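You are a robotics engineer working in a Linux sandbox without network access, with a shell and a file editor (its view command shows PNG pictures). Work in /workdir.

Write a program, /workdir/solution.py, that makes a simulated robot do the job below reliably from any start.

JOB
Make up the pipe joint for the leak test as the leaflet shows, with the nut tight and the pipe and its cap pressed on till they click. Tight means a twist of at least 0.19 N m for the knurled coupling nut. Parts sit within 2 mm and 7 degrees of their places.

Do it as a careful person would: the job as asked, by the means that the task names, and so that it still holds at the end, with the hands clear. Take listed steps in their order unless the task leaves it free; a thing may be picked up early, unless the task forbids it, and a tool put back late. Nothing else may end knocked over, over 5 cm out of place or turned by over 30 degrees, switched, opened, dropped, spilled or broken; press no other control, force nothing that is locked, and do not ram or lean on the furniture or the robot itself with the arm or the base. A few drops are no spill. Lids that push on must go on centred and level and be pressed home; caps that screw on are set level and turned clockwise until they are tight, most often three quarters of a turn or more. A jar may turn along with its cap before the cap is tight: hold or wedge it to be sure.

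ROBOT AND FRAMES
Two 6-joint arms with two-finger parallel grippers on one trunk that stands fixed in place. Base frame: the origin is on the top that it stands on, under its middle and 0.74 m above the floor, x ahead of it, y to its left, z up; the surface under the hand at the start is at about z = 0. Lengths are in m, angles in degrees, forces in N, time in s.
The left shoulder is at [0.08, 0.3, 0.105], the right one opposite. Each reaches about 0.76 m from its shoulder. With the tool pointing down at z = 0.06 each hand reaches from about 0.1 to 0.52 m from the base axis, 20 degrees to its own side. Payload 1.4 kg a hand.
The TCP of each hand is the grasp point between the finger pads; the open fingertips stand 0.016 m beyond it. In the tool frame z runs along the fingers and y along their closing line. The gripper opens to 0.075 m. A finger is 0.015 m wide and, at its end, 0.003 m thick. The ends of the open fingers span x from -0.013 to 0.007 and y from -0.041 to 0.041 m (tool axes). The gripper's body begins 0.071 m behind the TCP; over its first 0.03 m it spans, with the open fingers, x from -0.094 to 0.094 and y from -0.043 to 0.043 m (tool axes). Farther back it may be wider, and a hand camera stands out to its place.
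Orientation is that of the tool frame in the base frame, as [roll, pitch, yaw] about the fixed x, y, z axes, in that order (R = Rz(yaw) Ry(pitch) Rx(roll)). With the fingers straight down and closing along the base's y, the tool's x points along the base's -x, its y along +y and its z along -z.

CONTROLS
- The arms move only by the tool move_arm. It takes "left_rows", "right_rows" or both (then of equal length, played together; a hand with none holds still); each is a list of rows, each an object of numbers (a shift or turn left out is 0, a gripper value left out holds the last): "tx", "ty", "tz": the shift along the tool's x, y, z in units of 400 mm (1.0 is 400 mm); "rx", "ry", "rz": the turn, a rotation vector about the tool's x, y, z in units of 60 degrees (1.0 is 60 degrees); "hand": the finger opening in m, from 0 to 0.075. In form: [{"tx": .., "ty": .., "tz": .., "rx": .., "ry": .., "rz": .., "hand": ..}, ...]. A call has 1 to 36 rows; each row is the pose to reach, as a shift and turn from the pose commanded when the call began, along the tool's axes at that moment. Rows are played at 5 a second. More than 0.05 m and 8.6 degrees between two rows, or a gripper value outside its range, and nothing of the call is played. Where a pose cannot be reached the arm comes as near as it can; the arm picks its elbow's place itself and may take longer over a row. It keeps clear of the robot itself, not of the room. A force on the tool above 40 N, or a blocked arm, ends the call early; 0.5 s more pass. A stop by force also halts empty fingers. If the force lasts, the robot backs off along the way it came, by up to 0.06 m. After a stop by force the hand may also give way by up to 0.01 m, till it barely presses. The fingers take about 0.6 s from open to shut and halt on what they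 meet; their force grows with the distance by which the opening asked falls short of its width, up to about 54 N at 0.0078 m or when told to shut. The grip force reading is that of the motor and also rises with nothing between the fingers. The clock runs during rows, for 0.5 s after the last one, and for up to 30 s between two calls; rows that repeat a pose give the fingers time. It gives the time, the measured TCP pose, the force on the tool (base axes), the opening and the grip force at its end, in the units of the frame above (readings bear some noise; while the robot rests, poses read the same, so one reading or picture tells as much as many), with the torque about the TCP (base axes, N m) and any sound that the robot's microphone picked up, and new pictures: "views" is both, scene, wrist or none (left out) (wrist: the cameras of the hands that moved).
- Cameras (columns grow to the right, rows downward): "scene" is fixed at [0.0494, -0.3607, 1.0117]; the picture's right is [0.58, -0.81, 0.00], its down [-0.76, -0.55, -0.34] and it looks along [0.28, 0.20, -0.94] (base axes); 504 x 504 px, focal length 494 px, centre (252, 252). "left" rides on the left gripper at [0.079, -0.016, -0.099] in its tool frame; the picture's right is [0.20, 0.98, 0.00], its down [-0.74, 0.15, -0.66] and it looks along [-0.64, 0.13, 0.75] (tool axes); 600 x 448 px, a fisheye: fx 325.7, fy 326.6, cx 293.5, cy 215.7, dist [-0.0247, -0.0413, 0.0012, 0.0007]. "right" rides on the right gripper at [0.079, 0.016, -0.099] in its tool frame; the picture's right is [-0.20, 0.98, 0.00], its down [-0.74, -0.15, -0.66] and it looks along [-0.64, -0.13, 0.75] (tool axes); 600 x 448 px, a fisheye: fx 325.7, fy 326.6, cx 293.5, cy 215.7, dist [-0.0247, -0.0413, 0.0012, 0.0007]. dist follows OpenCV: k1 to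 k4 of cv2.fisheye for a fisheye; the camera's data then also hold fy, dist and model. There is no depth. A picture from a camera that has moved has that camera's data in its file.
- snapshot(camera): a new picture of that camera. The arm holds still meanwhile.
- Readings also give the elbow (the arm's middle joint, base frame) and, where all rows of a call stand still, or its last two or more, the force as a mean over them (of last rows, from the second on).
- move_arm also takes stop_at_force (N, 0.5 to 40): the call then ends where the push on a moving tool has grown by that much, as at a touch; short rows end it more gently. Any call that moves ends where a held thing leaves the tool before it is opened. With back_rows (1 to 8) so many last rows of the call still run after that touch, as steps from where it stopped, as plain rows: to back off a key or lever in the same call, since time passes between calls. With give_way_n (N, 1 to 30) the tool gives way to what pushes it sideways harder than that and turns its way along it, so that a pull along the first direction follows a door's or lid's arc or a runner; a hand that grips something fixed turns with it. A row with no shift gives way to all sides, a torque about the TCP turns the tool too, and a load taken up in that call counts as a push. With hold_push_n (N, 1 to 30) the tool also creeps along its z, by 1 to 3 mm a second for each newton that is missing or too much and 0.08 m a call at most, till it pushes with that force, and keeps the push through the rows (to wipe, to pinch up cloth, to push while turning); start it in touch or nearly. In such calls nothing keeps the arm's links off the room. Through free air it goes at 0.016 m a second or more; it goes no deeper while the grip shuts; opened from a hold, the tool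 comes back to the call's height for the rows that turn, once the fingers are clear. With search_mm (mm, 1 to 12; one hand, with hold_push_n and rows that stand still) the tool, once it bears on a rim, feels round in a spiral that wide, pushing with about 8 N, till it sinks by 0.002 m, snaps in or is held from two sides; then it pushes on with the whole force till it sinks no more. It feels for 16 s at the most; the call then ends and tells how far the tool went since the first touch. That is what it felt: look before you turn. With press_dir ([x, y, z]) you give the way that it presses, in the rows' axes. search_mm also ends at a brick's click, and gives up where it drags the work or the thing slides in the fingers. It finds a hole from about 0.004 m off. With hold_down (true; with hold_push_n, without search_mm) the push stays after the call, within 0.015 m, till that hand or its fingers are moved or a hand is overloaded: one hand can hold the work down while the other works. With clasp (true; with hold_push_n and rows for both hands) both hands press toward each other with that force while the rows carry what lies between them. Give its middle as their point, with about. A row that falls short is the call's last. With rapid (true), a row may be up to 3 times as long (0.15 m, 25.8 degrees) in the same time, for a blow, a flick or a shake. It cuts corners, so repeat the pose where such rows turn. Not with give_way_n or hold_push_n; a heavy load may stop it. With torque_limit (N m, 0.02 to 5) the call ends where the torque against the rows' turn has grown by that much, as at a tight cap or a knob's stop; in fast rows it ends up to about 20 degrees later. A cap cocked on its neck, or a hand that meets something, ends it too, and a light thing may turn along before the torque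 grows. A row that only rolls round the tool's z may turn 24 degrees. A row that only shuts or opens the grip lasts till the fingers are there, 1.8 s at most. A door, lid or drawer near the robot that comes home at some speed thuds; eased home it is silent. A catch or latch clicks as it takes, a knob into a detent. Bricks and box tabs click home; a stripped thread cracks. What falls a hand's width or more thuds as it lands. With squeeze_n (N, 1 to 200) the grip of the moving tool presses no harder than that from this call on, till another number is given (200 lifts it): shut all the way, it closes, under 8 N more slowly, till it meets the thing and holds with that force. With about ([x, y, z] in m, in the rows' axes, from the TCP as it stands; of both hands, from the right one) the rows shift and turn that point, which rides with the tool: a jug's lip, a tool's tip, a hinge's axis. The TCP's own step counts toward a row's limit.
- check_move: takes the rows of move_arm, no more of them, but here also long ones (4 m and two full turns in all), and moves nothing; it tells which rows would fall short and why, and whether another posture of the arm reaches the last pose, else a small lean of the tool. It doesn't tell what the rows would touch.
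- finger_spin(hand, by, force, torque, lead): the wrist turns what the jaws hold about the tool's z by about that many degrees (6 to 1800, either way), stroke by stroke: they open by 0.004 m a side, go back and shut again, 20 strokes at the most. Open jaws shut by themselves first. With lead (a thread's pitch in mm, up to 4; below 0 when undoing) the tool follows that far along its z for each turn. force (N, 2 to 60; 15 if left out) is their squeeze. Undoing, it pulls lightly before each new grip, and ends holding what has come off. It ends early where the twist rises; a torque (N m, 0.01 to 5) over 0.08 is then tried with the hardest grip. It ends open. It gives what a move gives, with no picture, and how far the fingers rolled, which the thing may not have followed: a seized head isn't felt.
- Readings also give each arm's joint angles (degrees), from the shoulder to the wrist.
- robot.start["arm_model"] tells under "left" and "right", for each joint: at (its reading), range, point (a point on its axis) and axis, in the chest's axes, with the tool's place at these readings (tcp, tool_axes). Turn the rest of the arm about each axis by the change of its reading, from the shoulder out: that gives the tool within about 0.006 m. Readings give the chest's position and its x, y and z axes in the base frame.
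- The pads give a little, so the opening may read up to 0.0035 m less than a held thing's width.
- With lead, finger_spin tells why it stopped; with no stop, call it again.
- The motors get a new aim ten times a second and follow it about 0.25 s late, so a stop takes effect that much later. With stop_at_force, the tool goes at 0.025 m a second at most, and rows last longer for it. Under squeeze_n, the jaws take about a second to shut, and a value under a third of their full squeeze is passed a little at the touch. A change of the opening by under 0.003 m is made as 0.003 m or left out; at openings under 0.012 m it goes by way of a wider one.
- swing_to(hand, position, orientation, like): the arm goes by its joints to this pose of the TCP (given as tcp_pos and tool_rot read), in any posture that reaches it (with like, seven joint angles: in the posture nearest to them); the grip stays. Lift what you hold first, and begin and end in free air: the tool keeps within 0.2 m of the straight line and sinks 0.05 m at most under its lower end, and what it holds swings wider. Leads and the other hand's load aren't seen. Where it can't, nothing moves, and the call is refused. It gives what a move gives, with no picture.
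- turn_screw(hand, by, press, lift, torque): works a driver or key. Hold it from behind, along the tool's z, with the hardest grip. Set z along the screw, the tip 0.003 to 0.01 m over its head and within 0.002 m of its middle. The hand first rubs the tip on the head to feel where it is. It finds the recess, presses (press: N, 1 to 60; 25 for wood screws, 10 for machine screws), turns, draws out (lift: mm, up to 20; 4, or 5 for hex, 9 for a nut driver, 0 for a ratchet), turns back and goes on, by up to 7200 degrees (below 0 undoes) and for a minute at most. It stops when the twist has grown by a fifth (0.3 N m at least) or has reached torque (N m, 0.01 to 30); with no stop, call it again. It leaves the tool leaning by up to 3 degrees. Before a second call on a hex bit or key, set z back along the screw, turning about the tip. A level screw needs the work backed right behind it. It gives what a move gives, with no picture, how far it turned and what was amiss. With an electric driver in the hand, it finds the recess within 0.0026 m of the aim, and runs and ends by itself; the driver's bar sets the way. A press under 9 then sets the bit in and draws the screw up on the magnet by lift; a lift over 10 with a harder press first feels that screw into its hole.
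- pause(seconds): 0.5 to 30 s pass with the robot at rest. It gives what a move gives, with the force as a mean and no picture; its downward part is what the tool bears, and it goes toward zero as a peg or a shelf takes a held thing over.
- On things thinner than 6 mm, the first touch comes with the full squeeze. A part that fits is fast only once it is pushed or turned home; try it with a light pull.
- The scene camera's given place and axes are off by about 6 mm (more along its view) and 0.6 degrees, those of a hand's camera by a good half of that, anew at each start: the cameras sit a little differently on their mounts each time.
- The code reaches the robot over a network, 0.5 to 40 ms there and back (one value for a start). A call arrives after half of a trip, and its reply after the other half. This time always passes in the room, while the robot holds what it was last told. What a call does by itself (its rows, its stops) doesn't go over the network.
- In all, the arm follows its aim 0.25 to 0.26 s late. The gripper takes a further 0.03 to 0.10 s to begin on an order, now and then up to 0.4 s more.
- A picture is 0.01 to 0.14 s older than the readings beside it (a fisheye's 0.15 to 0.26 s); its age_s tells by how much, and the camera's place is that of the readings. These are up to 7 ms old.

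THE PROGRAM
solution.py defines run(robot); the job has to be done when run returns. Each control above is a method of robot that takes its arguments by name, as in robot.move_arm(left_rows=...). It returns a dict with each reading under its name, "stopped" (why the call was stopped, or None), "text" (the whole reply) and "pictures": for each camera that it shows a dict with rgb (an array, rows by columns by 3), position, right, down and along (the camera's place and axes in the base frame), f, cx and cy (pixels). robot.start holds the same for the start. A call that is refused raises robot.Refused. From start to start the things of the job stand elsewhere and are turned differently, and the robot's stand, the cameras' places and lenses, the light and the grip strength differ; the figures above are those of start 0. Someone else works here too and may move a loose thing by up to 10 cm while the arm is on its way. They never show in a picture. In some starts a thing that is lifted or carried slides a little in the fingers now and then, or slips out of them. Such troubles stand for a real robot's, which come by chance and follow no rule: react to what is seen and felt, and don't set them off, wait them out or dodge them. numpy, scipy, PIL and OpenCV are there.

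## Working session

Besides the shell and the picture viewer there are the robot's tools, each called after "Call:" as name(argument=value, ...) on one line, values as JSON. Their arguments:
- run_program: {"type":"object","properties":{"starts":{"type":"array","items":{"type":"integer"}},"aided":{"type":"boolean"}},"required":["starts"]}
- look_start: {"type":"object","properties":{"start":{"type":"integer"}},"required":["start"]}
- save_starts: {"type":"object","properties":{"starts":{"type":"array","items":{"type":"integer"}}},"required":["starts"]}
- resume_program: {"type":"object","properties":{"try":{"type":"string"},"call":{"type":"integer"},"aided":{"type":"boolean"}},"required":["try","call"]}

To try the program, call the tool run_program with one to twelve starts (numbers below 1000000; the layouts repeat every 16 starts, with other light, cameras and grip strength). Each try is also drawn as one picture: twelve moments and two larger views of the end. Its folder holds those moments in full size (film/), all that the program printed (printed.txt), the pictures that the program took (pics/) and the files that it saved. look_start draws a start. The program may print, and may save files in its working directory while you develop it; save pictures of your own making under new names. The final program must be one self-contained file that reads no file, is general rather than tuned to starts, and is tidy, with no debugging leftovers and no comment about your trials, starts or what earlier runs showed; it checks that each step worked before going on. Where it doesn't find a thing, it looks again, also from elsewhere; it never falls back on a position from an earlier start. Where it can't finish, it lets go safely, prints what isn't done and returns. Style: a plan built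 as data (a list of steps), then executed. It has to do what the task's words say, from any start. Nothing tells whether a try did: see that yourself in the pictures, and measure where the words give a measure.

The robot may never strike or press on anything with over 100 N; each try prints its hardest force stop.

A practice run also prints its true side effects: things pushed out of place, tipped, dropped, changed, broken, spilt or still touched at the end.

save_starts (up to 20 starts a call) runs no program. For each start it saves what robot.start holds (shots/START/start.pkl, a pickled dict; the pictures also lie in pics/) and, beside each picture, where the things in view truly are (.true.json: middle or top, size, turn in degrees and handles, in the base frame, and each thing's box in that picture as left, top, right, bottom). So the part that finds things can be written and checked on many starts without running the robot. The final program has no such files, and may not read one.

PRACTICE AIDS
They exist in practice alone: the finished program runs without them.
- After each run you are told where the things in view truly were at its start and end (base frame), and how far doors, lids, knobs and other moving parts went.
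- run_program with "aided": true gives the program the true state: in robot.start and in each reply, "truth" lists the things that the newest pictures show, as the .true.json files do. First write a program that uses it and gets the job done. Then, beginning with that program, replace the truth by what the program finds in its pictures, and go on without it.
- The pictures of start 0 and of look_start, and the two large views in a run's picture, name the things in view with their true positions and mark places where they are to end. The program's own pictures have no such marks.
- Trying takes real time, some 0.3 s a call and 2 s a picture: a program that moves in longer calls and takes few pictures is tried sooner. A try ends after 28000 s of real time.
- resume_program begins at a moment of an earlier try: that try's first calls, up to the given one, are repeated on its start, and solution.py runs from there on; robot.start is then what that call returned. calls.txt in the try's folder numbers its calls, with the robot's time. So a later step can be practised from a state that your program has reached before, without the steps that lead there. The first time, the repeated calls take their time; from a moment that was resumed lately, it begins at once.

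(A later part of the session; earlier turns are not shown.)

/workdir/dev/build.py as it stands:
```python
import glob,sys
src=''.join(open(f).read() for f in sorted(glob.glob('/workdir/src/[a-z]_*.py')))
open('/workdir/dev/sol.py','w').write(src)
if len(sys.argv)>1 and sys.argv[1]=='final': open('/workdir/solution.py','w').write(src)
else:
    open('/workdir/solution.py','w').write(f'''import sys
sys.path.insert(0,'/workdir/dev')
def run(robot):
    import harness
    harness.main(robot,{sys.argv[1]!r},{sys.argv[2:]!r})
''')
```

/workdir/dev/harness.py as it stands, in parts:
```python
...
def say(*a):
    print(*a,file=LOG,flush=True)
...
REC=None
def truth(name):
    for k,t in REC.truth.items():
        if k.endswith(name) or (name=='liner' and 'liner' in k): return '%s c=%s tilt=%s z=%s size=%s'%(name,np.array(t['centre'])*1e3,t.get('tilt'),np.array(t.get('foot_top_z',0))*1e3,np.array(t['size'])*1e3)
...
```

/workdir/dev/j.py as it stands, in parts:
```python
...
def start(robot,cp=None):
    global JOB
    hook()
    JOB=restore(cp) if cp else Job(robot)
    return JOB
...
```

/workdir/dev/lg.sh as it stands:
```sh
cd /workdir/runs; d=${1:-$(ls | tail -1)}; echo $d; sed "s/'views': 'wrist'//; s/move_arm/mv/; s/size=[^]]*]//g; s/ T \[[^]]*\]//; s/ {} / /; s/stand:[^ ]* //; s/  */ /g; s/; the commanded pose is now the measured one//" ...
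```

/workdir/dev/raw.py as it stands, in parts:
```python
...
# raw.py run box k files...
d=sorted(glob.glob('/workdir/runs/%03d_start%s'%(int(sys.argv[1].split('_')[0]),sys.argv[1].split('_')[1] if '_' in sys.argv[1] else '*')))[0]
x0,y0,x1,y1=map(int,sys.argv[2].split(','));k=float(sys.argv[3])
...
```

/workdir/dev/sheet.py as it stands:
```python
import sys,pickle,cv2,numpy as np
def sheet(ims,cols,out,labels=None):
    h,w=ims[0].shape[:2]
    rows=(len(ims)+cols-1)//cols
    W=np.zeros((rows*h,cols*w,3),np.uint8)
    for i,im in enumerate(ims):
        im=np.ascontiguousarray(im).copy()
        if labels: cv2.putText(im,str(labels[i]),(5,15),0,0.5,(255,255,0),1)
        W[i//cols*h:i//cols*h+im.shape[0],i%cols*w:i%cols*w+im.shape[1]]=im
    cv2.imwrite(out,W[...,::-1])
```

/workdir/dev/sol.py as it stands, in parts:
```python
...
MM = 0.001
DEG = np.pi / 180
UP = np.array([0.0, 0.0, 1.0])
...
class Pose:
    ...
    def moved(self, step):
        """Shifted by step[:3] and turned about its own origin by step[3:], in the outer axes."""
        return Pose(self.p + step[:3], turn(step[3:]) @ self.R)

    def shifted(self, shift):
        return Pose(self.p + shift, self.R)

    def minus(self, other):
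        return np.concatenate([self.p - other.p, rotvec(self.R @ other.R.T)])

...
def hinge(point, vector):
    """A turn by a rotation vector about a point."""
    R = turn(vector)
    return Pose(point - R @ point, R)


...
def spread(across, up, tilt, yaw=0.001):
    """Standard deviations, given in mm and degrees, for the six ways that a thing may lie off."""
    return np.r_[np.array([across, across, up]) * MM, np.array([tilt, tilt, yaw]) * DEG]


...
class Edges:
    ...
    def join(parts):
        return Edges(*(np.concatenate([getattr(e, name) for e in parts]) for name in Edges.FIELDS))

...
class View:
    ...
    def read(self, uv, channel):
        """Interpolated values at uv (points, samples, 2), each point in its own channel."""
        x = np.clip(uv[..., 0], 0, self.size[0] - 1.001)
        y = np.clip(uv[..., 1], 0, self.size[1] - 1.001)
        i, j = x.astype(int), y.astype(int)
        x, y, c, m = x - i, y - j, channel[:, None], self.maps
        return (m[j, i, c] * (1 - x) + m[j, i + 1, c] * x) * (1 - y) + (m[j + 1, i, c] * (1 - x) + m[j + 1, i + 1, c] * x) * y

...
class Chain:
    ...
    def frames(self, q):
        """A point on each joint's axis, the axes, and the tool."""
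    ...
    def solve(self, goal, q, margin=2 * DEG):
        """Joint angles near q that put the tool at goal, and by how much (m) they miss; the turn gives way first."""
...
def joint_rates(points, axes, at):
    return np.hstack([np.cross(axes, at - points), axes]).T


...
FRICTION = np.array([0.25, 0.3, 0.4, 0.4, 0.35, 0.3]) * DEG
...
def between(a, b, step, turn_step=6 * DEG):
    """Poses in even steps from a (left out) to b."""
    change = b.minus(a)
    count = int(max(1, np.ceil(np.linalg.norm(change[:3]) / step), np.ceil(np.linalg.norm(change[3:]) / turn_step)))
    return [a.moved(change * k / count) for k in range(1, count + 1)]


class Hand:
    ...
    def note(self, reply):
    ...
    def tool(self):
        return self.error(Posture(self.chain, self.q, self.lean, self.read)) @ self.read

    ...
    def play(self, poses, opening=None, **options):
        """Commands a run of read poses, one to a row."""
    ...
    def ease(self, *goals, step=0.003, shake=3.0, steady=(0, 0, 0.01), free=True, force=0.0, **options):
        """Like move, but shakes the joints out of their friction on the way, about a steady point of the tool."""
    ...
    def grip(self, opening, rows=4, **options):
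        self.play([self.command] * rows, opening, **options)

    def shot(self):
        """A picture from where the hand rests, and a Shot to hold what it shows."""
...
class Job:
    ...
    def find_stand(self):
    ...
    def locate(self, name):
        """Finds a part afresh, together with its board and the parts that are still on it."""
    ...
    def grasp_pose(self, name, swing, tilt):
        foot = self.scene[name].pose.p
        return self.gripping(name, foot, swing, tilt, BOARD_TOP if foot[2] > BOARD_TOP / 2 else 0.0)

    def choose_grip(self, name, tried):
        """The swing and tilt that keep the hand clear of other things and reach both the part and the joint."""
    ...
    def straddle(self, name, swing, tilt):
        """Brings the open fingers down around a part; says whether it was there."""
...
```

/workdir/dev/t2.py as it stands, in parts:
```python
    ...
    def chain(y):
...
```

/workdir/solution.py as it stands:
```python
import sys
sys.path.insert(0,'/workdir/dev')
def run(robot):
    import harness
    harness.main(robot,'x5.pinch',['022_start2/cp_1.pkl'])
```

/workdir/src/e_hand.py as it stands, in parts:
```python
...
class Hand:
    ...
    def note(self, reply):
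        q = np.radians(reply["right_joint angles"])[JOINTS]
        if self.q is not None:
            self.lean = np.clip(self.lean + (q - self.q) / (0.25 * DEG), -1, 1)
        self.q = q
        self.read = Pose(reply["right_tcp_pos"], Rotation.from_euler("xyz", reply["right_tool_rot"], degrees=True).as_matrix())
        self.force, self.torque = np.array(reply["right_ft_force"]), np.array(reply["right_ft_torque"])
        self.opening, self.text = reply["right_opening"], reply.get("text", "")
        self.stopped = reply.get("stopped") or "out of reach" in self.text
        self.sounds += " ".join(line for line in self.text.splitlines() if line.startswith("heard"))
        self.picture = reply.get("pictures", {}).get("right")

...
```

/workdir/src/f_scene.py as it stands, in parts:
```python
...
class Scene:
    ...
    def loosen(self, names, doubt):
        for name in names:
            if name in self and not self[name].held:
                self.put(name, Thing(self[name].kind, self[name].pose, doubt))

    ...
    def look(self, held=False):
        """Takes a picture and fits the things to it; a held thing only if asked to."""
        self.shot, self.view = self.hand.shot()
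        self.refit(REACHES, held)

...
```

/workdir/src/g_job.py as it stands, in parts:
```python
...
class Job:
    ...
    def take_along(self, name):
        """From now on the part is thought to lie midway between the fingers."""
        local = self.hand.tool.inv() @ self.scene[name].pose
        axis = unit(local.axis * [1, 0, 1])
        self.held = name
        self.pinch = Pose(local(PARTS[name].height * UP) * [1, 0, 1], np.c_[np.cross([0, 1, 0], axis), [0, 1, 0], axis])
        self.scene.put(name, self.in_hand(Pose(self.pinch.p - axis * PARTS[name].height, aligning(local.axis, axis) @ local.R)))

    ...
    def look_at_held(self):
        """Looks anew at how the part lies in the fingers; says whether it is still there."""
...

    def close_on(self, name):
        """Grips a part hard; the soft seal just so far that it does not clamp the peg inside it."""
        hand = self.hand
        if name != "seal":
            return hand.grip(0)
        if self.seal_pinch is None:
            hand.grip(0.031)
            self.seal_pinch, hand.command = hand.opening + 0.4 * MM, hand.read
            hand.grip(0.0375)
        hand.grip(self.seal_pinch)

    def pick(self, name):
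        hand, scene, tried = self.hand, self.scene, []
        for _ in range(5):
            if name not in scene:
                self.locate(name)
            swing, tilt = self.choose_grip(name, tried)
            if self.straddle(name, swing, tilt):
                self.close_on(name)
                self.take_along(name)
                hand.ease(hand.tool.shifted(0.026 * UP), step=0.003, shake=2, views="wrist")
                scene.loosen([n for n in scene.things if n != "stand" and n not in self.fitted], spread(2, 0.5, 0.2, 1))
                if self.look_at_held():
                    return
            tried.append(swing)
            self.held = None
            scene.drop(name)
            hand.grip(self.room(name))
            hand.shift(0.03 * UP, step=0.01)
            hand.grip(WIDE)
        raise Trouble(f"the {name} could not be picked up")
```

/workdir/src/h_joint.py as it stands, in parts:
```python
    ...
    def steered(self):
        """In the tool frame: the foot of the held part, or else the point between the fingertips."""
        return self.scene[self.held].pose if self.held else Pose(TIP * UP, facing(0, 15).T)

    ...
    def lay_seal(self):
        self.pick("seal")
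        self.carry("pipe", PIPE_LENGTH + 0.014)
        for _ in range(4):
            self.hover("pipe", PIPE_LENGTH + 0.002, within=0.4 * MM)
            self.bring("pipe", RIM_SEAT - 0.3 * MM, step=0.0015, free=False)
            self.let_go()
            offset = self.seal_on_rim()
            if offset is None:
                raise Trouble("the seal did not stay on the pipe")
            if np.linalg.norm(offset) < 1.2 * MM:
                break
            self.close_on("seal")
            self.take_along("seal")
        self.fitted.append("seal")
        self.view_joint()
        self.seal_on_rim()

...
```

```bash
cd /workdir; bash dev/lg.sh | grep -E "RES|Error|Trace"
```

```text
RES 37 plain 1.0 h 0.0325 o 0.0335 0.0335 miss [-0.36 0.24 -0.54] rise [ 0.05 -1.11 6.98] T(350 40 z20 t0 y-90) [0.034, 0.034, 0.005]
RES 43 plain 0.6 h 0.0325 o 0.0335 0.0335 miss [ 0.32 -0.44 -0.88] rise [-0.53 -1.08 6.98] T(349 41 z20 t0 y-90) [0.034, 0.034, 0.005]
RES 49 plain 0.3 h 0.0325 o 0.0326 0.0326 miss [-0.25 -0.73 -0.41] rise [ 0.05 -0.57 8.25] T(348 41 z29 t1 y-87) [0.034, 0.034, 0.005]
RES 55 plain 0 h 0.0325 o 0.0326 0.0326 miss [ 0.41 0.67 -0.45] rise [-0.47 -1.22 6.89] T(348 41 z26 t0 y-87) [0.034, 0.034, 0.005]
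RES 61 plain -0.5 h 0.0325 o 0.0323 0.0318 miss [ 0.36 -1.02 -0.69] rise [-0.07 -2.43 6.7 ] T(347 40 z22 t4 y-85) [0.034, 0.034, 0.005]
RES 67 shake 1.0 h 0.0325 o 0.0333 0.0333 miss [-0.26 -1.69 0.99] rise [-1.32 -0.03 8.89] T(347 42 z20 t0 y-85) [0.034, 0.034, 0.005]
RES 73 shake 0.6 h 0.0325 o 0.0333 0.0333 miss [ 0.22 0.66 -0.55] rise [0.82 0.17 9.28] T(347 42 z20 t0 y-85) [0.034, 0.034, 0.005]
RES 79 shake 0.3 h 0.0325 o 0.0325 0.0325 miss [0.54 1.17 0.9 ] rise [ 0.52 -0.34 8.55] T(348 42 z19 t8 y-86) [0.034, 0.034, 0.005]
RES 85 shake 0 h 0.0325 o 0.0325 0.0325 miss [-0.08 0.73 -0.58] rise [-0.21 -0.27 7.53] T(348 41 z28 t0 y-86) [0.034, 0.034, 0.005]
RES 91 shake -0.5 h 0.0325 o 0.0325 0.0325 miss [-0.14 -0.61 0.13] rise [-1.37 0.32 9.18] T(348 43 z21 t0 y-85) [0.034, 0.034, 0.005]
RES 97 sq 2 h 0.0325 o 0.0323 0.0315 miss [0.75 0.48 0.68] rise [ 0.06 -1.37 10.3 ] T(347 42 z21 t0 y-85) [0.034, 0.034, 0.005]
RES 103 sq 5 h 0.0325 o 0.0321 0.0321 miss [-0.39 -0.3 0.05] rise [-0.49 -0.92 6.3 ] T(347 42 z21 t0 y-84) [0.034, 0.034, 0.005]
RES 108 plain 1.0 h 0.0325 o 0.0332 0.0332 miss [ 0.52 0.32 -0.57] rise [-0.35 -0.63 7.37] T(348 43 z20 t0 y-84) [0.034, 0.034, 0.005]
RES 114 plain 0.6 h 0.0325 o 0.0332 0.0332 miss [0.81 0.56 0.37] rise [-1.08 -0.98 6.76] T(348 43 z20 t0 y-84) [0.034, 0.034, 0.005]
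RES 120 plain 0.3 h 0.0325 o 0.0332 0.0332 miss [ 0.53 -0.52 0.23] rise [-0.81 -0.39 7.2 ] T(347 44 z20 t0 y-85) [0.034, 0.034, 0.005]
RES 126 plain 0 h 0.0325 o 0.0328 0.0321 miss [-0.15 -1.14 0.27] rise [-0.63 0.09 5.26] T(346 43 z24 t1 y-80) [0.034, 0.034, 0.005]
RES 132 plain -0.5 h 0.0325 o 0.0326 0.0325 miss [0.06 0.33 1.14] rise [ 0.67 -0.58 5.55] T(346 43 z21 t1 y-81) [0.034, 0.034, 0.005]
RES 137 shake 1.0 h 0.0325 o 0.0337 0.0337 miss [ 0.5 -0.08 0.06] rise [ 0.59 -0.44 9.76] T(346 44 z20 t0 y-79) [0.034, 0.034, 0.005]
RES 143 shake 0.6 h 0.0325 o 0.033 0.0328 miss [-0.11 -0.15 -0.64] rise [-0.27 0.05 8.07] T(346 44 z27 t2 y-80) [0.034, 0.034, 0.005]
RES 149 shake 0.3 h 0.0325 o 0.0332 0.033 miss [-0.52 -0.01 0.37] rise [-0.5 -0.22 9.02] T(345 44 z20 t0 y-86) [0.034, 0.034, 0.005]
RES 155 shake 0 h 0.0325 o 0.033 0.033 miss [ 0.62 0.54 -0.95] rise [ 0.28 -0.57 8.86] T(345 44 z20 t0 y-85) [0.034, 0.034, 0.005]
RES 160 shake -0.5 h 0.0325 o 0.0325 0.0325 miss [ 0.34 -0.09 -0.32] rise [-0.03 -1.2 7.26] T(345 43 z23 t1 y-85) [0.034, 0.034, 0.005]
RES 166 sq 2 h 0.0325 o 0.0326 0.0315 miss [ 1.03 -0.62 0.44] rise [-1.17 -1.25 7.13] T(344 44 z21 t2 y-79) [0.034, 0.034, 0.005]
RES 172 sq 5 h 0.0325 o 0.0328 0.0318 miss [-0.24 -0.58 -0.77] rise [-1.32 -1.4 7.85] T(344 44 z21 t3 y-84) [0.034, 0.034, 0.005]
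```

```bash
cd /workdir; cat >> dev/x5.py <<'E'
def twist(robot,cp):
    job=j.start(robot,cp);hand,sc=job.hand,job.scene
    job.locate('seal');swing,tilt=job.choose_grip('seal',[])
    job.straddle('seal',swing,tilt)
    for rep in range(3):
      for d,style in [(d,s) for s in ('roll','osc','vert') for d in (32.2,31.2)]:
        for _ in range(2):
            hand.ease(job.grasp_pose('seal',swing,tilt),views='wrist');sc.look()
            miss=hand.tool.R.T@job.grasp_pose('seal',swing,tilt).minus(hand.tool)[:3]*1e3
            if np.abs(miss).max()<0.8: break
        base=hand.command;c=base([0,0,0.006])
        hand.grip(d*MM,rows=4)
        o=hand.opening;sg=(-1)**rep
        if style=='roll': rows=[hinge(c,base.axis*a*DEG*sg)@base.shifted(z*MM*UP) for a,z in ((0,2),(6,3),(12,4),(18,5),(24,6),(24,8),(18,9),(12,10),(6,11),(0,12),(0,12))]
        if style=='osc': rows=[hinge(c,base.axis*a*DEG*sg)@base.shifted(z*MM*UP) for a,z in ((0,2),(7,3),(14,3.5),(7,4),(0,4.5),(-7,5),(-14,5.5),(-7,6),(0,6.5),(7,7),(14,8),(7,9),(0,11),(0,12),(0,12))]
        if style=='vert': rows=[hinge(c,UP*a*DEG*sg)@base.shifted(z*MM*UP) for a,z in ((0,2),(6,3),(12,4),(18,5),(24,6),(30,7),(30,9),(24,11),(18,12),(12,12),(6,12),(0,12),(0,12))]
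        hand.play(rows,views='wrist')
        t=H.REC.truth['rubber seal'];shot,v=hand.shot();cv2.imwrite('ov_%03d.jpg'%H.REC.n,cv2.resize(v.rgb[...,::-1],None,fx=1.5,fy=1.5))
        say('RES',H.REC.n,style,d,'o',o,hand.opening,'miss',miss,'rise',hand.read.minus(base)[:3]*1e3,j.tt('seal'),t['size'],j.tt('ring board'))
        hand.play(between(hand.command,base.shifted(-0.001*UP),0.003)+[base]*2)
        hand.grip(0.040,views='wrist');sc.loosen(['seal','ring board','thrust ring','grip ring','liner'],spread(1,.5,1,1));sc.look()
        t=H.REC.truth['rubber seal']
        if t['tilt']>3 or t['foot_top_z'][0]>0.0215 or t['foot_top_z'][0]<0.018: say('RES off',j.tt('seal'));return
E
python dev/build.py x5.twist 022_start2/cp_1.pkl
```

```text
(no output)
```

Call:
resume_program(try="022_start2", call=26, aided=true)

```text
start 2: the program ran to its end; ended at 172 s after 48 calls; force stops 0; side effects: cf rings is still touched; picture: runs/031_start2/film.png
truly, at the start (base frame, m): fitting stand middle [0.38, -0.2, 0.043], turned -90.0 degrees; rubber seal middle [0.35, 0.04, 0.023], turned -90.0 degrees; thrust ring middle [0.35, 0.12, 0.022], turned -90.0 degrees; grip ring middle [0.44, 0.04, 0.023], turned -90.0 degrees; pipe liner middle [0.402, 0.117, 0.022], turned -114.0 degrees; marked pipe middle [0.449, -0.509, 0.068], turned -89.0 degrees; knurled coupling nut middle [0.358, -0.436, 0.029], turned -89.0 degrees; push-on cap middle [0.37, -0.517, 0.031], turned 31.0 degrees; coupling board middle [0.399, -0.47, 0.014], turned -89.0 degrees; ring board middle [0.395, 0.08, 0.012], turned -90.0 degrees
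truly, at the end (base frame, m): fitting stand middle [0.38, -0.2, 0.043], turned -90.0 degrees; rubber seal middle [0.355, 0.05, 0.02], turned -111.0 degrees; thrust ring middle [0.356, 0.121, 0.022], turned -91.0 degrees; grip ring middle [0.444, 0.038, 0.023], turned -88.0 degrees; pipe liner middle [0.405, 0.118, 0.022], turned -115.0 degrees; marked pipe middle [0.367, -0.2, 0.1], turned -43.0 degrees; knurled coupling nut middle [0.358, -0.436, 0.029], turned -89.0 degrees; push-on cap middle [0.37, -0.516, 0.031], turned 31.0 degrees; ring board middle [0.4, 0.08, 0.012], turned -91.0 degrees; pipe joint leaflet middle [0.626, -0.212, 0.133], turned -91.0 degrees
```

```bash
cd /workdir; bash dev/lg.sh | grep -E "RES|Error|Trace"
```

```text
RES 36 roll 32.2 o 0.0326 0.0321 miss [-0.08 -0.45 -0.5 ] rise [0.87 0.09 4. ] T(349 41 z20 t1 y-95) [0.034, 0.034, 0.005] T(395 80 z0 t0 y-90)
RES 42 roll 31.2 o 0.0323 0.0315 miss [-1.62 0.02 0.55] rise [ 0.23 -0.71 3.7 ] T(351 41 z19 t6 y-106) [0.034, 0.034, 0.005] T(395 80 z0 t0 y-90)
RES 48 osc 32.2 o 0.0326 0.0321 miss [0.31 0.32 1.28] rise [-0.1 -0.6 10.44] T(351 39 z20 t3 y-84) [0.034, 0.034, 0.005] T(400 76 z0 t0 y-96)
RES 54 osc 31.2 o 0.0323 0.0321 miss [ 0.31 0.43 -0.17] rise [-1.1 0.46 4.41] T(351 41 z21 t1 y-95) [0.034, 0.034, 0.005] T(399 75 z0 t0 y-96)
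RES 60 vert 32.2 o 0.0326 0.0325 miss [0.92 1.04 1.84] rise [ 1.54 -0.33 7.04] T(352 40 z19 t3 y-67) [0.034, 0.034, 0.005] T(400 75 z0 t0 y-96)
RES 66 vert 31.2 o 0.0325 0.0321 miss [-0.76 -1.58 -0.74] rise [ 0.93 -0.95 6.52] T(352 39 z21 t0 y-62) [0.034, 0.034, 0.005] T(400 75 z0 t0 y-96)
RES 72 roll 32.2 o 0.0321 0.0316 miss [ 0.01 -1.21 -1.24] rise [-1.12 -0.32 12.81] T(354 50 z22 t29 y-112) [0.034, 0.034, 0.005] T(398 81 z0 t0 y-91)
RES off T(355 50 z6 t40 y-111)
```

```bash
cd /workdir/dev; python - <<'E'
import cv2,numpy as np
from sheet import sheet
fs=[('031',n) for n in (34,36,42,54,66,72)]+[('030',n) for n in (49,61,97,103,160,172)]
ims=[]
for r,n in fs:
    im=cv2.imread(f'/workdir/runs/{r}_start2/ov_{n:03d}.jpg')[...,::-1]
    if n!=34: im=(255*(im/255.)**.7).astype(np.uint8)
    ims.append(cv2.resize(im[170:370,360:560],None,fx=2,fy=2,interpolation=cv2.INTER_CUBIC))
sheet(ims,4,'/workdir/pics/o.png',[str(f) for f in fs])
E
cd ..; bash dev/lg.sh | grep -E "^#(35|36|41|42|53|54|65|66|71|72) "
```

```text
#35 mv 4 hand 0.0322 t 93.2 [0.3497, 0.0382, 0.0294] F [-0.8, -1.1, 0.4] o 0.0326 3.3 
#36 mv 11 t 94.2 [0.3508, 0.0386, 0.0331] F [1.3, 2.0, -1.1] o 0.0321 1.3 stopped in row 4 (right hand): the held thing left the tool
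#41 mv 4 hand 0.0312 t 104.0 [0.3507, 0.0381, 0.0295] F [-1.3, -1.8, 0.4] o 0.0323 6.6 
#42 mv 11 t 105.3 [0.3518, 0.0378, 0.0331] F [0.4, 0.6, 0.2] o 0.0315 54.2 stopped in row 5 (right hand): the held thing left the tool
#53 mv 4 hand 0.0312 t 129.2 [0.3529, 0.0394, 0.0307] F [-0.9, -1.7, 0.9] o 0.0323 4.9 
#54 mv 15 t 132.2 [0.3518, 0.0402, 0.0342] F [-3.9, -4.9, -0.2] o 0.0321 6.8 stopped in row 11 (right hand): the held thing left the tool
#65 mv 4 hand 0.0312 t 154.1 [0.3508, 0.0391, 0.0284] F [-1.5, -2.4, 0.1] o 0.0325 7.1 
#66 mv 13 t 155.9 [0.3526, 0.0385, 0.0356] F [0.3, -0.1, 0.6] o 0.0321 5.7 stopped in row 5 (right hand): the held thing left the tool
#71 mv 4 hand 0.0322 t 165.7 [0.3505, 0.041, 0.0286] F [-0.4, 0.2, 0.2] o 0.0321 53.0 stopped in row 4 (right hand): the held thing left the tool
#72 mv 11 t 168.4 [0.3509, 0.0402, 0.0426] F [-0.8, -1.3, -0.8] o 0.0316 0.1 
```

View /workdir/pics/o.png

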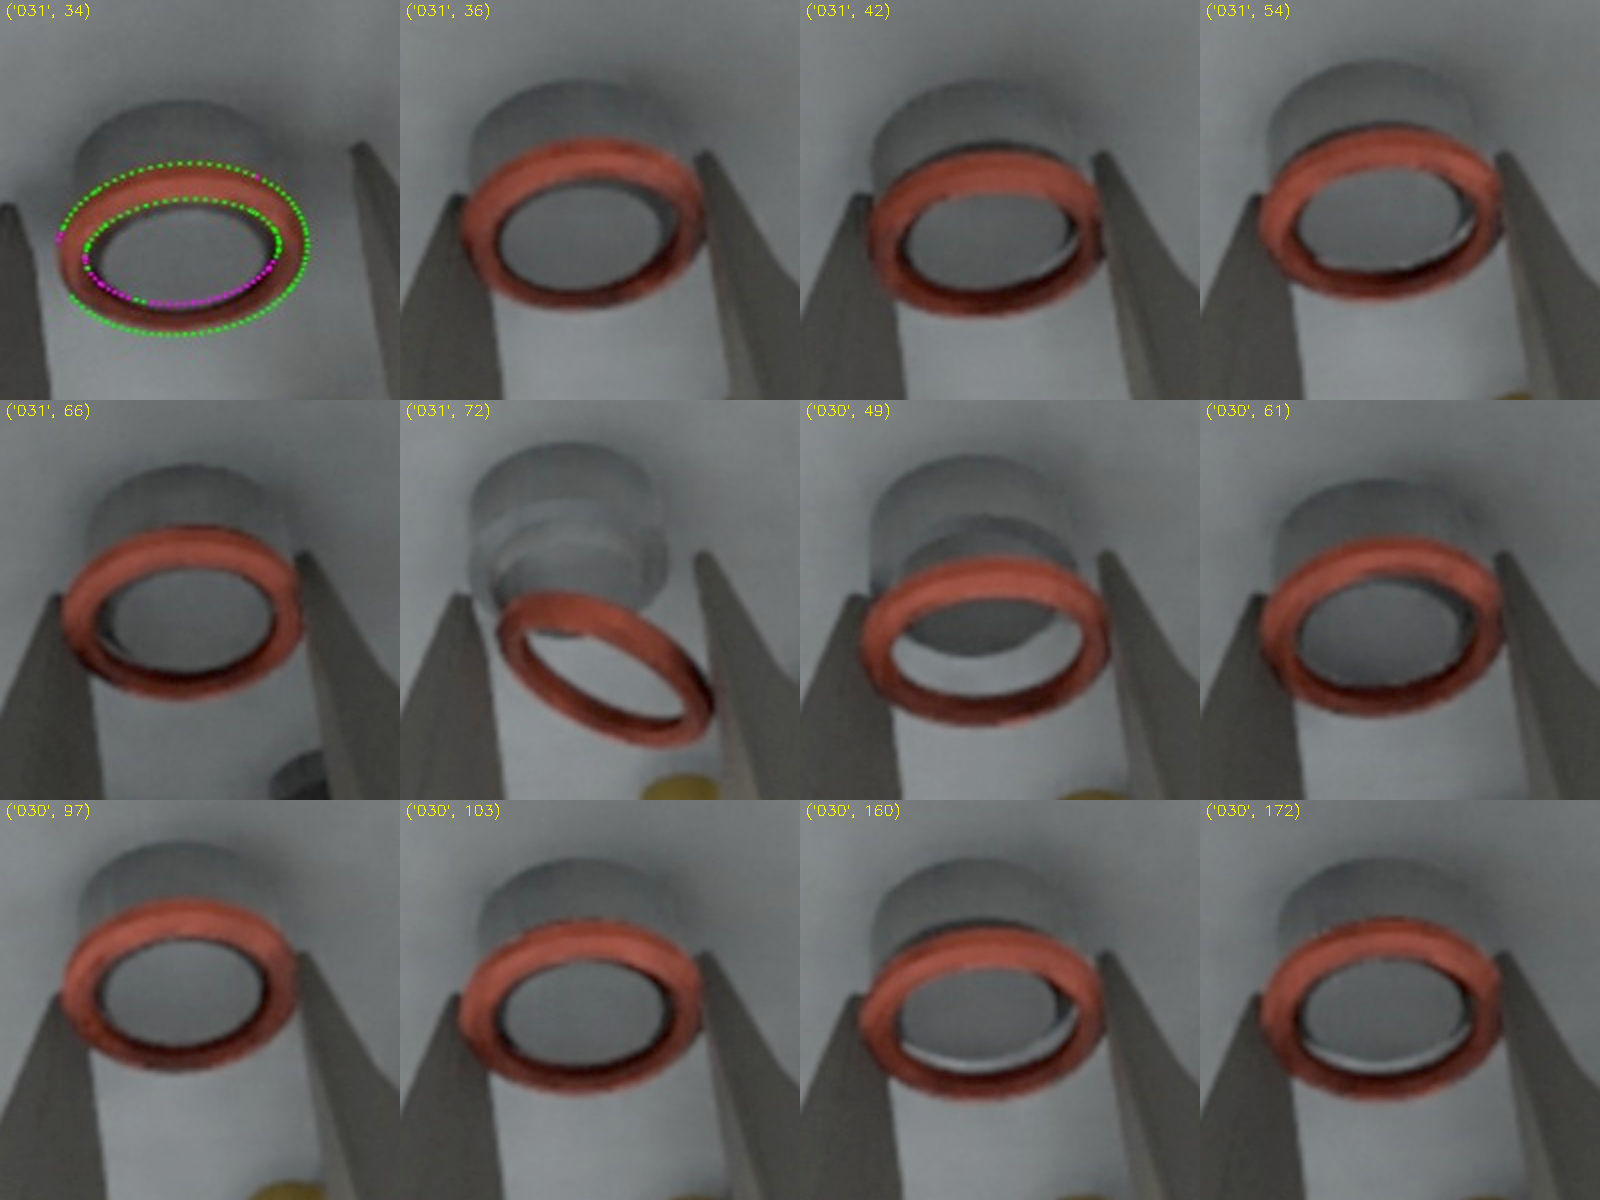

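```bash
cd /workdir; bash dev/lg.sh 030_start2 | grep -B2 "RES" | grep -v "^--" | cut -c1-170 | sed 's/ F \[[^]]*\]//; s/miss.*rise/rise/; s/\[0.034.*//; s/t [0-9.]* \[[^]]*\]//' | paste - - - | cut -c1-260
```

```text
#36 mv 6 hand 0.0335  o 0.0335 0.0 	#37 mv 7  o 0.0335 0.1 	RES 37 plain 1.0 h 0.0325 o 0.0335 0.0335 rise [ 0.05 -1.11 6.98] T(350 40 z20 t0 y-90) 
#42 mv 6 hand 0.0331  o 0.0335 0.0 	#43 mv 7  o 0.0335 0.1 	RES 43 plain 0.6 h 0.0325 o 0.0335 0.0335 rise [-0.53 -1.08 6.98] T(349 41 z20 t0 y-90) 
#48 mv 6 hand 0.0328  o 0.0326 1.4 	#49 mv 7  o 0.0326 1.1 	RES 49 plain 0.3 h 0.0325 o 0.0326 0.0326 rise [ 0.05 -0.57 8.25] T(348 41 z29 t1 y-87) 
#54 mv 6 hand 0.0325  o 0.0326 0.5 	#55 mv 7  o 0.0326 0.1 	RES 55 plain 0 h 0.0325 o 0.0326 0.0326 rise [-0.47 -1.22 6.89] T(348 41 z26 t0 y-87) 
#60 mv 6 hand 0.0320  o 0.0323 3.8 	#61 mv 7  o 0.0318 0.3 stopped in row 7 (right hand): the held thing left the tool	RES 61 plain -0.5 h 0.0325 o 0.0323 0.0318 rise [-0.07 -2.43 6.7 ] T(347 40 z22 t4 y-85) 
#66 mv 6 hand 0.0335  o 0.0333 0.0 	#67 mv 14  o 0.0333 0.0 	RES 67 shake 1.0 h 0.0325 o 0.0333 0.0333 rise [-1.32 -0.03 8.89] T(347 42 z20 t0 y-85) 
#72 mv 6 hand 0.0331  o 0.0333 0.0 	#73 mv 13  o 0.0333 0.0 	RES 73 shake 0.6 h 0.0325 o 0.0333 0.0333 rise [0.82 0.17 9.28] T(347 42 z20 t0 y-85) 
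#78 mv 6 hand 0.0328  o 0.0325 1.1 	#79 mv 14  o 0.0325 1.1 	RES 79 shake 0.3 h 0.0325 o 0.0325 0.0325 rise [ 0.52 -0.34 8.55] T(348 42 z19 t8 y-86) 
#84 mv 6 hand 0.0325  o 0.0325 1.0 	#85 mv 13  o 0.0325 0.1 	RES 85 shake 0 h 0.0325 o 0.0325 0.0325 rise [-0.21 -0.27 7.53] T(348 41 z28 t0 y-86) 
#90 mv 6 hand 0.0320  o 0.0325 0.3 	#91 mv 13  o 0.0325 1.3 	RES 91 shake -0.5 h 0.0325 o 0.0325 0.0325 rise [-1.37 0.32 9.18] T(348 43 z21 t0 y-85) 
#96 mv 8 {'squeeze_n': 2} hand 0.0000  o 0.0323 5.1 	#97 mv 7  o 0.0315 4.1 	RES 97 sq 2 h 0.0325 o 0.0323 0.0315 rise [ 0.06 -1.37 10.3 ] T(347 42 z21 t0 y-85) 
#102 mv 8 {'squeeze_n': 5} hand 0.0000  o 0.0321 6.3 	#103 mv 7  o 0.0321 8.8 	RES 103 sq 5 h 0.0325 o 0.0321 0.0321 rise [-0.49 -0.92 6.3 ] T(347 42 z21 t0 y-84) 
#107 mv 6 hand 0.0335  o 0.0332 0.1 	#108 mv 7  o 0.0332 0.0 	RES 108 plain 1.0 h 0.0325 o 0.0332 0.0332 rise [-0.35 -0.63 7.37] T(348 43 z20 t0 y-84) 
#113 mv 6 hand 0.0331  o 0.0332 0.1 	#114 mv 7  o 0.0332 0.2 	RES 114 plain 0.6 h 0.0325 o 0.0332 0.0332 rise [-1.08 -0.98 6.76] T(348 43 z20 t0 y-84) 
#119 mv 6 hand 0.0328  o 0.0332 0.0 	#120 mv 7  o 0.0332 0.0 	RES 120 plain 0.3 h 0.0325 o 0.0332 0.0332 rise [-0.81 -0.39 7.2 ] T(347 44 z20 t0 y-85) 
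#125 mv 6 hand 0.0325  o 0.0328 3.5 	#126 mv 7  o 0.0321 0.4 stopped in row 6 (right hand): the held thing left the tool	RES 126 plain 0 h 0.0325 o 0.0328 0.0321 rise [-0.63 0.09 5.26] T(346 43 z24 t1 y-80) 
#131 mv 6 hand 0.0320  o 0.0326 5.1 	#132 mv 7  o 0.0325 4.4 stopped in row 4 (right hand): the held thing left the tool	RES 132 plain -0.5 h 0.0325 o 0.0326 0.0325 rise [ 0.67 -0.58 5.55] T(346 43 z21 t1 y-81) 
#136 mv 6 hand 0.0335  o 0.0337 0.0 	#137 mv 13  o 0.0337 0.0 	RES 137 shake 1.0 h 0.0325 o 0.0337 0.0337 rise [ 0.59 -0.44 9.76] T(346 44 z20 t0 y-79) 
#142 mv 6 hand 0.0331  o 0.033 2.1 	#143 mv 13  o 0.0328 0.8 	RES 143 shake 0.6 h 0.0325 o 0.033 0.0328 rise [-0.27 0.05 8.07] T(346 44 z27 t2 y-80) 
#148 mv 6 hand 0.0328  o 0.0332 1.3 	#149 mv 13  o 0.033 0.1 	RES 149 shake 0.3 h 0.0325 o 0.0332 0.033 rise [-0.5 -0.22 9.02] T(345 44 z20 t0 y-86) 
#154 mv 6 hand 0.0325  o 0.033 0.1 	#155 mv 13  o 0.033 0.1 	RES 155 shake 0 h 0.0325 o 0.033 0.033 rise [ 0.28 -0.57 8.86] T(345 44 z20 t0 y-85) 
#159 mv 6 hand 0.0320  o 0.0325 1.8 	#160 mv 13  o 0.0325 2.5 	RES 160 shake -0.5 h 0.0325 o 0.0325 0.0325 rise [-0.03 -1.2 7.26] T(345 43 z23 t1 y-85) 
#165 mv 8 {'squeeze_n': 2} hand 0.0000  o 0.0326 5.4 	#166 mv 7  o 0.0315 3.4 	RES 166 sq 2 h 0.0325 o 0.0326 0.0315 rise [-1.17 -1.25 7.13] T(344 44 z21 t2 y-79) 
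#171 mv 8 {'squeeze_n': 5} hand 0.0000  o 0.0328 6.8 	#172 mv 7  o 0.0318 9.9 	RES 172 sq 5 h 0.0325 o 0.0328 0.0318 rise [-1.32 -1.4 7.85] T(344 44 z21 t3 y-84) 
```

```bash
cd /workdir; cat >> dev/x5.py <<'E'
def window(robot,cp=None):
    job=j.start(robot,cp);hand,sc=job.hand,job.scene
    if not cp: job.find_stand()
    job.locate('seal');swing,tilt=job.choose_grip('seal',[]);say('RES swing',swing,tilt)
    job.straddle('seal',swing,tilt)
    ask=32.7*MM
    for rep in range(7):
      for style in ('plain','ff','fast'):
        hand.ease(job.grasp_pose('seal',swing,tilt),views='wrist');sc.look()
        hand.grip(0.031);hand.command=hand.read;h=hand.opening
        fs=[]
        for _ in range(6):
            hand.grip(0.0375,rows=2);r=hand.robot.move_arm(right_rows=[{'hand':ask}]*3);hand.note(r);f=r['right_gripper_force'];fs.append((round(ask*1e3,2),f))
            if 0.45<f<1.9: break
            ask+=0.2*MM*(1 if f>1 else -1)
        base=hand.command;o=hand.opening
        rows=between(base,base.shifted(0.014*UP),0.007 if style=='fast' else 0.002)
        if style!='plain':
            q0=hand.chain.solve(base,hand.q)[0];q1=hand.chain.solve(rows[-1],q0)[0]
            pts,axes,tool=hand.chain.frames(q0);ff=joint_rates(pts,axes,tool.p)@(FRICTION*np.clip((q1-q0)/(0.3*DEG),-1,1))
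            rows=[p.moved(ff) for p in rows]
        hand.play(rows+rows[-1:],views='wrist')
        t=H.REC.truth['rubber seal'];shot,v=hand.shot();cv2.imwrite('ov_%03d.jpg'%H.REC.n,cv2.resize(v.rgb[...,::-1],None,fx=1.5,fy=1.5))
        say('RES',H.REC.n,style,'h',h,fs,'rise',np.round(base.R.T@hand.read.minus(base)[:3]*1e3,1),'STOP' if hand.stopped else '',j.tt('seal'))
        hand.play(between(hand.command,base.shifted(-0.003*UP),0.003)+[base]*2)
        hand.grip(0.040,views='wrist');sc.loosen(['seal','ring board','thrust ring','grip ring','liner'],spread(1,.5,1,1));sc.look()
        t=H.REC.truth['rubber seal']
        if t['tilt']>3 or t['foot_top_z'][0]>0.0215 or t['foot_top_z'][0]<0.018: say('RES off',j.tt('seal'));return
E
python dev/build.py x5.window 022_start2/cp_1.pkl
```

```text
(no output)
```

Call:
resume_program(try="022_start2", call=26, aided=true)

```text
start 2: the program ran to its end; ended at 344 s after 159 calls; force stops 0; side effects: none; picture: runs/032_start2/film.png
truly, at the start (base frame, m): fitting stand middle [0.38, -0.2, 0.043], turned -90.0 degrees; rubber seal middle [0.35, 0.04, 0.023], turned -90.0 degrees; thrust ring middle [0.35, 0.12, 0.022], turned -90.0 degrees; grip ring middle [0.44, 0.04, 0.023], turned -90.0 degrees; pipe liner middle [0.402, 0.117, 0.022], turned -114.0 degrees; marked pipe middle [0.449, -0.509, 0.068], turned -89.0 degrees; knurled coupling nut middle [0.358, -0.436, 0.029], turned -89.0 degrees; push-on cap middle [0.37, -0.517, 0.031], turned 31.0 degrees; coupling board middle [0.399, -0.47, 0.014], turned -89.0 degrees; ring board middle [0.395, 0.08, 0.012], turned -90.0 degrees
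truly, at the end (base frame, m): fitting stand middle [0.38, -0.2, 0.043], turned -90.0 degrees; rubber seal middle [0.348, 0.044, 0.023], turned -82.0 degrees; thrust ring middle [0.349, 0.122, 0.022], turned -91.0 degrees; grip ring middle [0.438, 0.041, 0.023], turned -91.0 degrees; pipe liner middle [0.401, 0.119, 0.022], turned -115.0 degrees; marked pipe middle [0.367, -0.2, 0.1], turned -43.0 degrees; knurled coupling nut middle [0.358, -0.436, 0.029], turned -89.0 degrees; push-on cap middle [0.37, -0.516, 0.031], turned 31.0 degrees; ring board middle [0.393, 0.082, 0.012], turned -91.0 degrees; pipe joint leaflet middle [0.626, -0.212, 0.133], turned -91.0 degrees
```

```bash
cd /workdir; bash dev/lg.sh | grep -E "RES|Error|Trace"
```

```text
RES swing 0 15
RES 39 plain h 0.0325 [(32.7, 1.9), (32.9, 1.5)] rise [-2.1 1. -9.4] T(350 39 z29 t1 y-90)
RES 46 ff h 0.0325 [(32.9, 1.6)] rise [ -2.7 0.4 -13.1] T(349 40 z32 t0 y-90)
RES 63 fast h 0.0325 [(32.9, 2.9), (33.1, 0.1), (32.9, 0.4), (32.7, 0.1), (32.5, 3.7), (32.7, 0.8)] rise [ -1.9 0.1 -12.7] T(350 39 z27 t0 y-89)
RES 74 plain h 0.0321 [(32.7, 0.1), (32.5, 1.9), (32.7, 0.8)] rise [-2.8 0.5 -9.9] T(349 39 z30 t0 y-86)
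RES 83 ff h 0.0321 [(32.7, 0.0), (32.5, 1.2)] rise [ -3. 0.7 -13.8] T(348 40 z24 t1 y-85)
RES 90 fast h 0.0321 [(32.5, 1.6)] rise [ -3.4 0.2 -12.2] T(348 41 z25 t0 y-85)
RES 99 plain h 0.0321 [(32.5, 2.9), (32.7, 0.7)] rise [-1.4 0.3 -8.7] T(347 41 z28 t1 y-82)
RES 106 ff h 0.0325 [(32.7, 1.6)] rise [ -4.2 0.4 -14. ] T(348 43 z31 t3 y-82)
RES 123 fast h 0.0323 [(32.7, 2.1), (32.9, 0.2), (32.7, 0.1), (32.5, 0.0), (32.3, 0.1), (32.1, 3.7)] rise [ -2.9 -0.2 -10.6] STOP T(348 42 z27 t0 y-83)
RES 130 plain h 0.0321 [(32.3, 1.1)] rise [-2.4 -0.3 -9.2] T(349 42 z22 t0 y-84)
RES 137 ff h 0.0321 [(32.3, 1.1)] rise [ -4.2 1. -12.8] T(349 43 z33 t0 y-85)
RES 152 fast h 0.0321 [(32.3, 2.2), (32.5, 0.4), (32.3, 0.4), (32.1, 4.6), (32.3, 1.2)] rise [ -2.1 0.2 -13.1] T(347 42 z33 t0 y-84)
RES 161 plain h 0.0325 [(32.3, 2.7), (32.5, 1.0)] rise [ -2.8 0.5 -11. ] T(347 42 z30 t1 y-81)
RES 170 ff h 0.0325 [(32.5, 2.2), (32.7, 0.6)] rise [ -3.3 0.6 -12.9] T(347 42 z32 t0 y-81)
RES 183 fast h 0.0325 [(32.7, 2.4), (32.9, 0.4), (32.7, 0.3), (32.5, 0.8)] rise [ -3.1 -0. -12.9] T(347 43 z33 t0 y-81)
RES off T(348 44 z19 t4 y-82)
```

```bash
cd /workdir; python - <<'E'
s=open('src/g_job.py').read()
a=s.index("    def close_on(self, name):");b=s.index("    def pick(self, name):")
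s=s[:a]+'''    def lift_seal(self):
        """Pinches the soft seal just so far that it does not clamp the peg inside it, and draws it off."""
        hand = self.hand
        hand.grip(0.031)
        hand.command, self.seal_pinch = hand.read, hand.opening + 0.3 * MM
        for _ in range(8):
            hand.grip(0.0375, rows=2)
            hand.grip(self.seal_pinch, rows=3)
            if 0.45 < hand.squeeze < 1.9:
                break
            self.seal_pinch += 0.2 * MM * np.sign(hand.squeeze - 1)
        self.take_along("seal")
        low = hand.command
        hand.play(between(low, low.shifted(0.022 * UP), 0.002) + [low.shifted(0.022 * UP)], views="wrist")
        if not hand.stopped and self.look_at_held() and self.steered.p[2] < 0.017:
            return True
        hand.play(between(hand.command, low, 0.004))
        return False

    def lift(self, name):
        """Shuts the fingers on a part and lifts it clear; says whether it came along."""
        if name == "seal":
            return self.lift_seal()
        self.hand.grip(0)
        self.take_along(name)
        self.hand.ease(self.hand.tool.shifted(0.026 * UP), step=0.003, shake=2, views="wrist")
        return self.look_at_held()

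'''+s[b:]
a=s.index("                self.close_on(name)");b=s.index("            tried.append(swing)")
s=s[:a]+'''                scene.loosen([n for n in scene.things if n not in self.fitted + ["stand", name]], spread(2, 0.5, 0.2, 1))
                if self.lift(name):
                    return
'''+s[b:]
s=s.replace("for _ in range(5):\n            if name not in scene:","for _ in range(8):\n            if name not in scene:")
open('src/g_job.py','w').write(s)
s=open('src/e_hand.py').read()
s=s.replace('self.opening, self.text = reply["right_opening"], reply.get("text", "")','self.opening, self.squeeze, self.text = reply["right_opening"], reply["right_gripper_force"], reply.get("text", "")')
open('src/e_hand.py','w').write(s)
s=open('src/h_joint.py').read()
s=s.replace('self.close_on("seal")','self.hand.grip(self.seal_pinch - 0.3 * MM)')
open('src/h_joint.py','w').write(s)
E
python dev/build.py j.go 2 5 022_start2/cp_1.pkl; cat > dev/lg.sh <<'E'
cd /workdir/runs; d=${1:-$(ls | tail -1)}; echo $d; sed "s/'views': 'wrist'//; s/move_arm/mv/; s/size=[^]]*]//g; s/ T \[[^]]*\]//; s/ {} / /; s/  */ /g; s/; the commanded pose is now the measured one//; s/ t [0-9.]* / /; s/{'camera': 'right'} t None None F None T None o None None taken//" $d/log.txt
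E
cat > dev/l2.py <<'E'
import sys,re,glob,os
# compact log: l2.py RUN [first last]
d=sorted(glob.glob('/workdir/runs/%03d_start%s'%(int(sys.argv[1].split('_')[0]),sys.argv[1].split('_')[1] if '_' in sys.argv[1] else '*')))[0]
a,b=(int(sys.argv[2]),int(sys.argv[3])) if sys.argv[2:] else (0,9999)
n=a if a==0 else 0;out=[]
for l in open(d+'/log.txt'):
    l=l.rstrip()
    m=re.match(r'#(\d+) ',l)
    if m: n=int(m.group(1))
    if not a<=n<=b: continue
    if m:
        l=re.sub(r"'views': 'wrist',? ?| T \[[^]]*\]| t [\d.]+|; the commanded pose is now the measured one|move_arm ",'',l).replace('{}','')
        l=re.sub(r"snapshot.*",'snap',l)
        l=re.sub(r'\[(-?0\.\d+), (-?0\.\d+), (-?0\.\d+)\] F',lambda m:'z%.1f F'%(float(m.group(3))*1e3),l)
        l=re.sub(r' F \[(\S+), (\S+), (\S+)\]',lambda m:' F%.0f,%.0f,%.0f'%tuple(map(float,m.groups())),l)
        l=re.sub(r' o (\S+) (\S+)',lambda m:' o%.1f/%.0f'%(float(m.group(1))*1e3,float(m.group(2))),l)
        l=re.sub(r'hand (0\.\d+)',lambda m:'h%.1f'%(float(m.group(1))*1e3),l)
        out.append(re.sub(' +',' ',l))
    elif l.strip().startswith('look') and out and '|' not in out[-1][-3:]:
        l=re.sub(r'(\w{3})[\w ]*:(\d\.\d\d)/(\d+)',r'\1\2/\3',l.strip()[4:]).replace('0.','.').replace('HELD ','')
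        l=re.sub(r'(-?\d*\.\d)\d+(?=[ \]])',r'\1',l)
        out[-1]+=' |'+re.sub(' +',' ',l)
    else: out.append(l[:200])
print('\n'.join(out))
E
```

```text
(no output)
```

Call:
resume_program(try="022_start2", call=26, aided=true)

```text
start 2: the program ran to its end; ended at 444 s after 134 calls; force stops 0; side effects: none; picture: runs/033_start2/film.png
truly, at the start (base frame, m): fitting stand middle [0.38, -0.2, 0.043], turned -90.0 degrees; rubber seal middle [0.35, 0.04, 0.023], turned -90.0 degrees; thrust ring middle [0.35, 0.12, 0.022], turned -90.0 degrees; grip ring middle [0.44, 0.04, 0.023], turned -90.0 degrees; pipe liner middle [0.402, 0.117, 0.022], turned -114.0 degrees; marked pipe middle [0.449, -0.509, 0.068], turned -89.0 degrees; knurled coupling nut middle [0.358, -0.436, 0.029], turned -89.0 degrees; push-on cap middle [0.37, -0.517, 0.031], turned 31.0 degrees; coupling board middle [0.399, -0.47, 0.014], turned -89.0 degrees; ring board middle [0.395, 0.08, 0.012], turned -90.0 degrees
truly, at the end (base frame, m): fitting stand middle [0.38, -0.2, 0.043], turned -90.0 degrees; rubber seal middle [0.367, -0.2, 0.073], turned -152.0 degrees; thrust ring middle [0.367, -0.2, 0.081], turned -116.0 degrees; grip ring middle [0.367, -0.2, 0.094], turned -115.0 degrees; pipe liner middle [0.402, 0.117, 0.022], turned -114.0 degrees; marked pipe middle [0.367, -0.2, 0.1], turned -43.0 degrees; knurled coupling nut middle [0.367, -0.2, 0.097], turned -46.0 degrees; push-on cap middle [0.37, -0.516, 0.031], turned 31.0 degrees; ring board middle [0.394, 0.08, 0.012], turned -90.0 degrees; pipe joint leaflet middle [0.626, -0.212, 0.133], turned -91.0 degrees; coupling board middle [0.399, -0.47, 0.014], turned -89.0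 degrees
checkpoint 2 94
checkpoint 3 120
checkpoint 4 144
checkpoint 5 160
```

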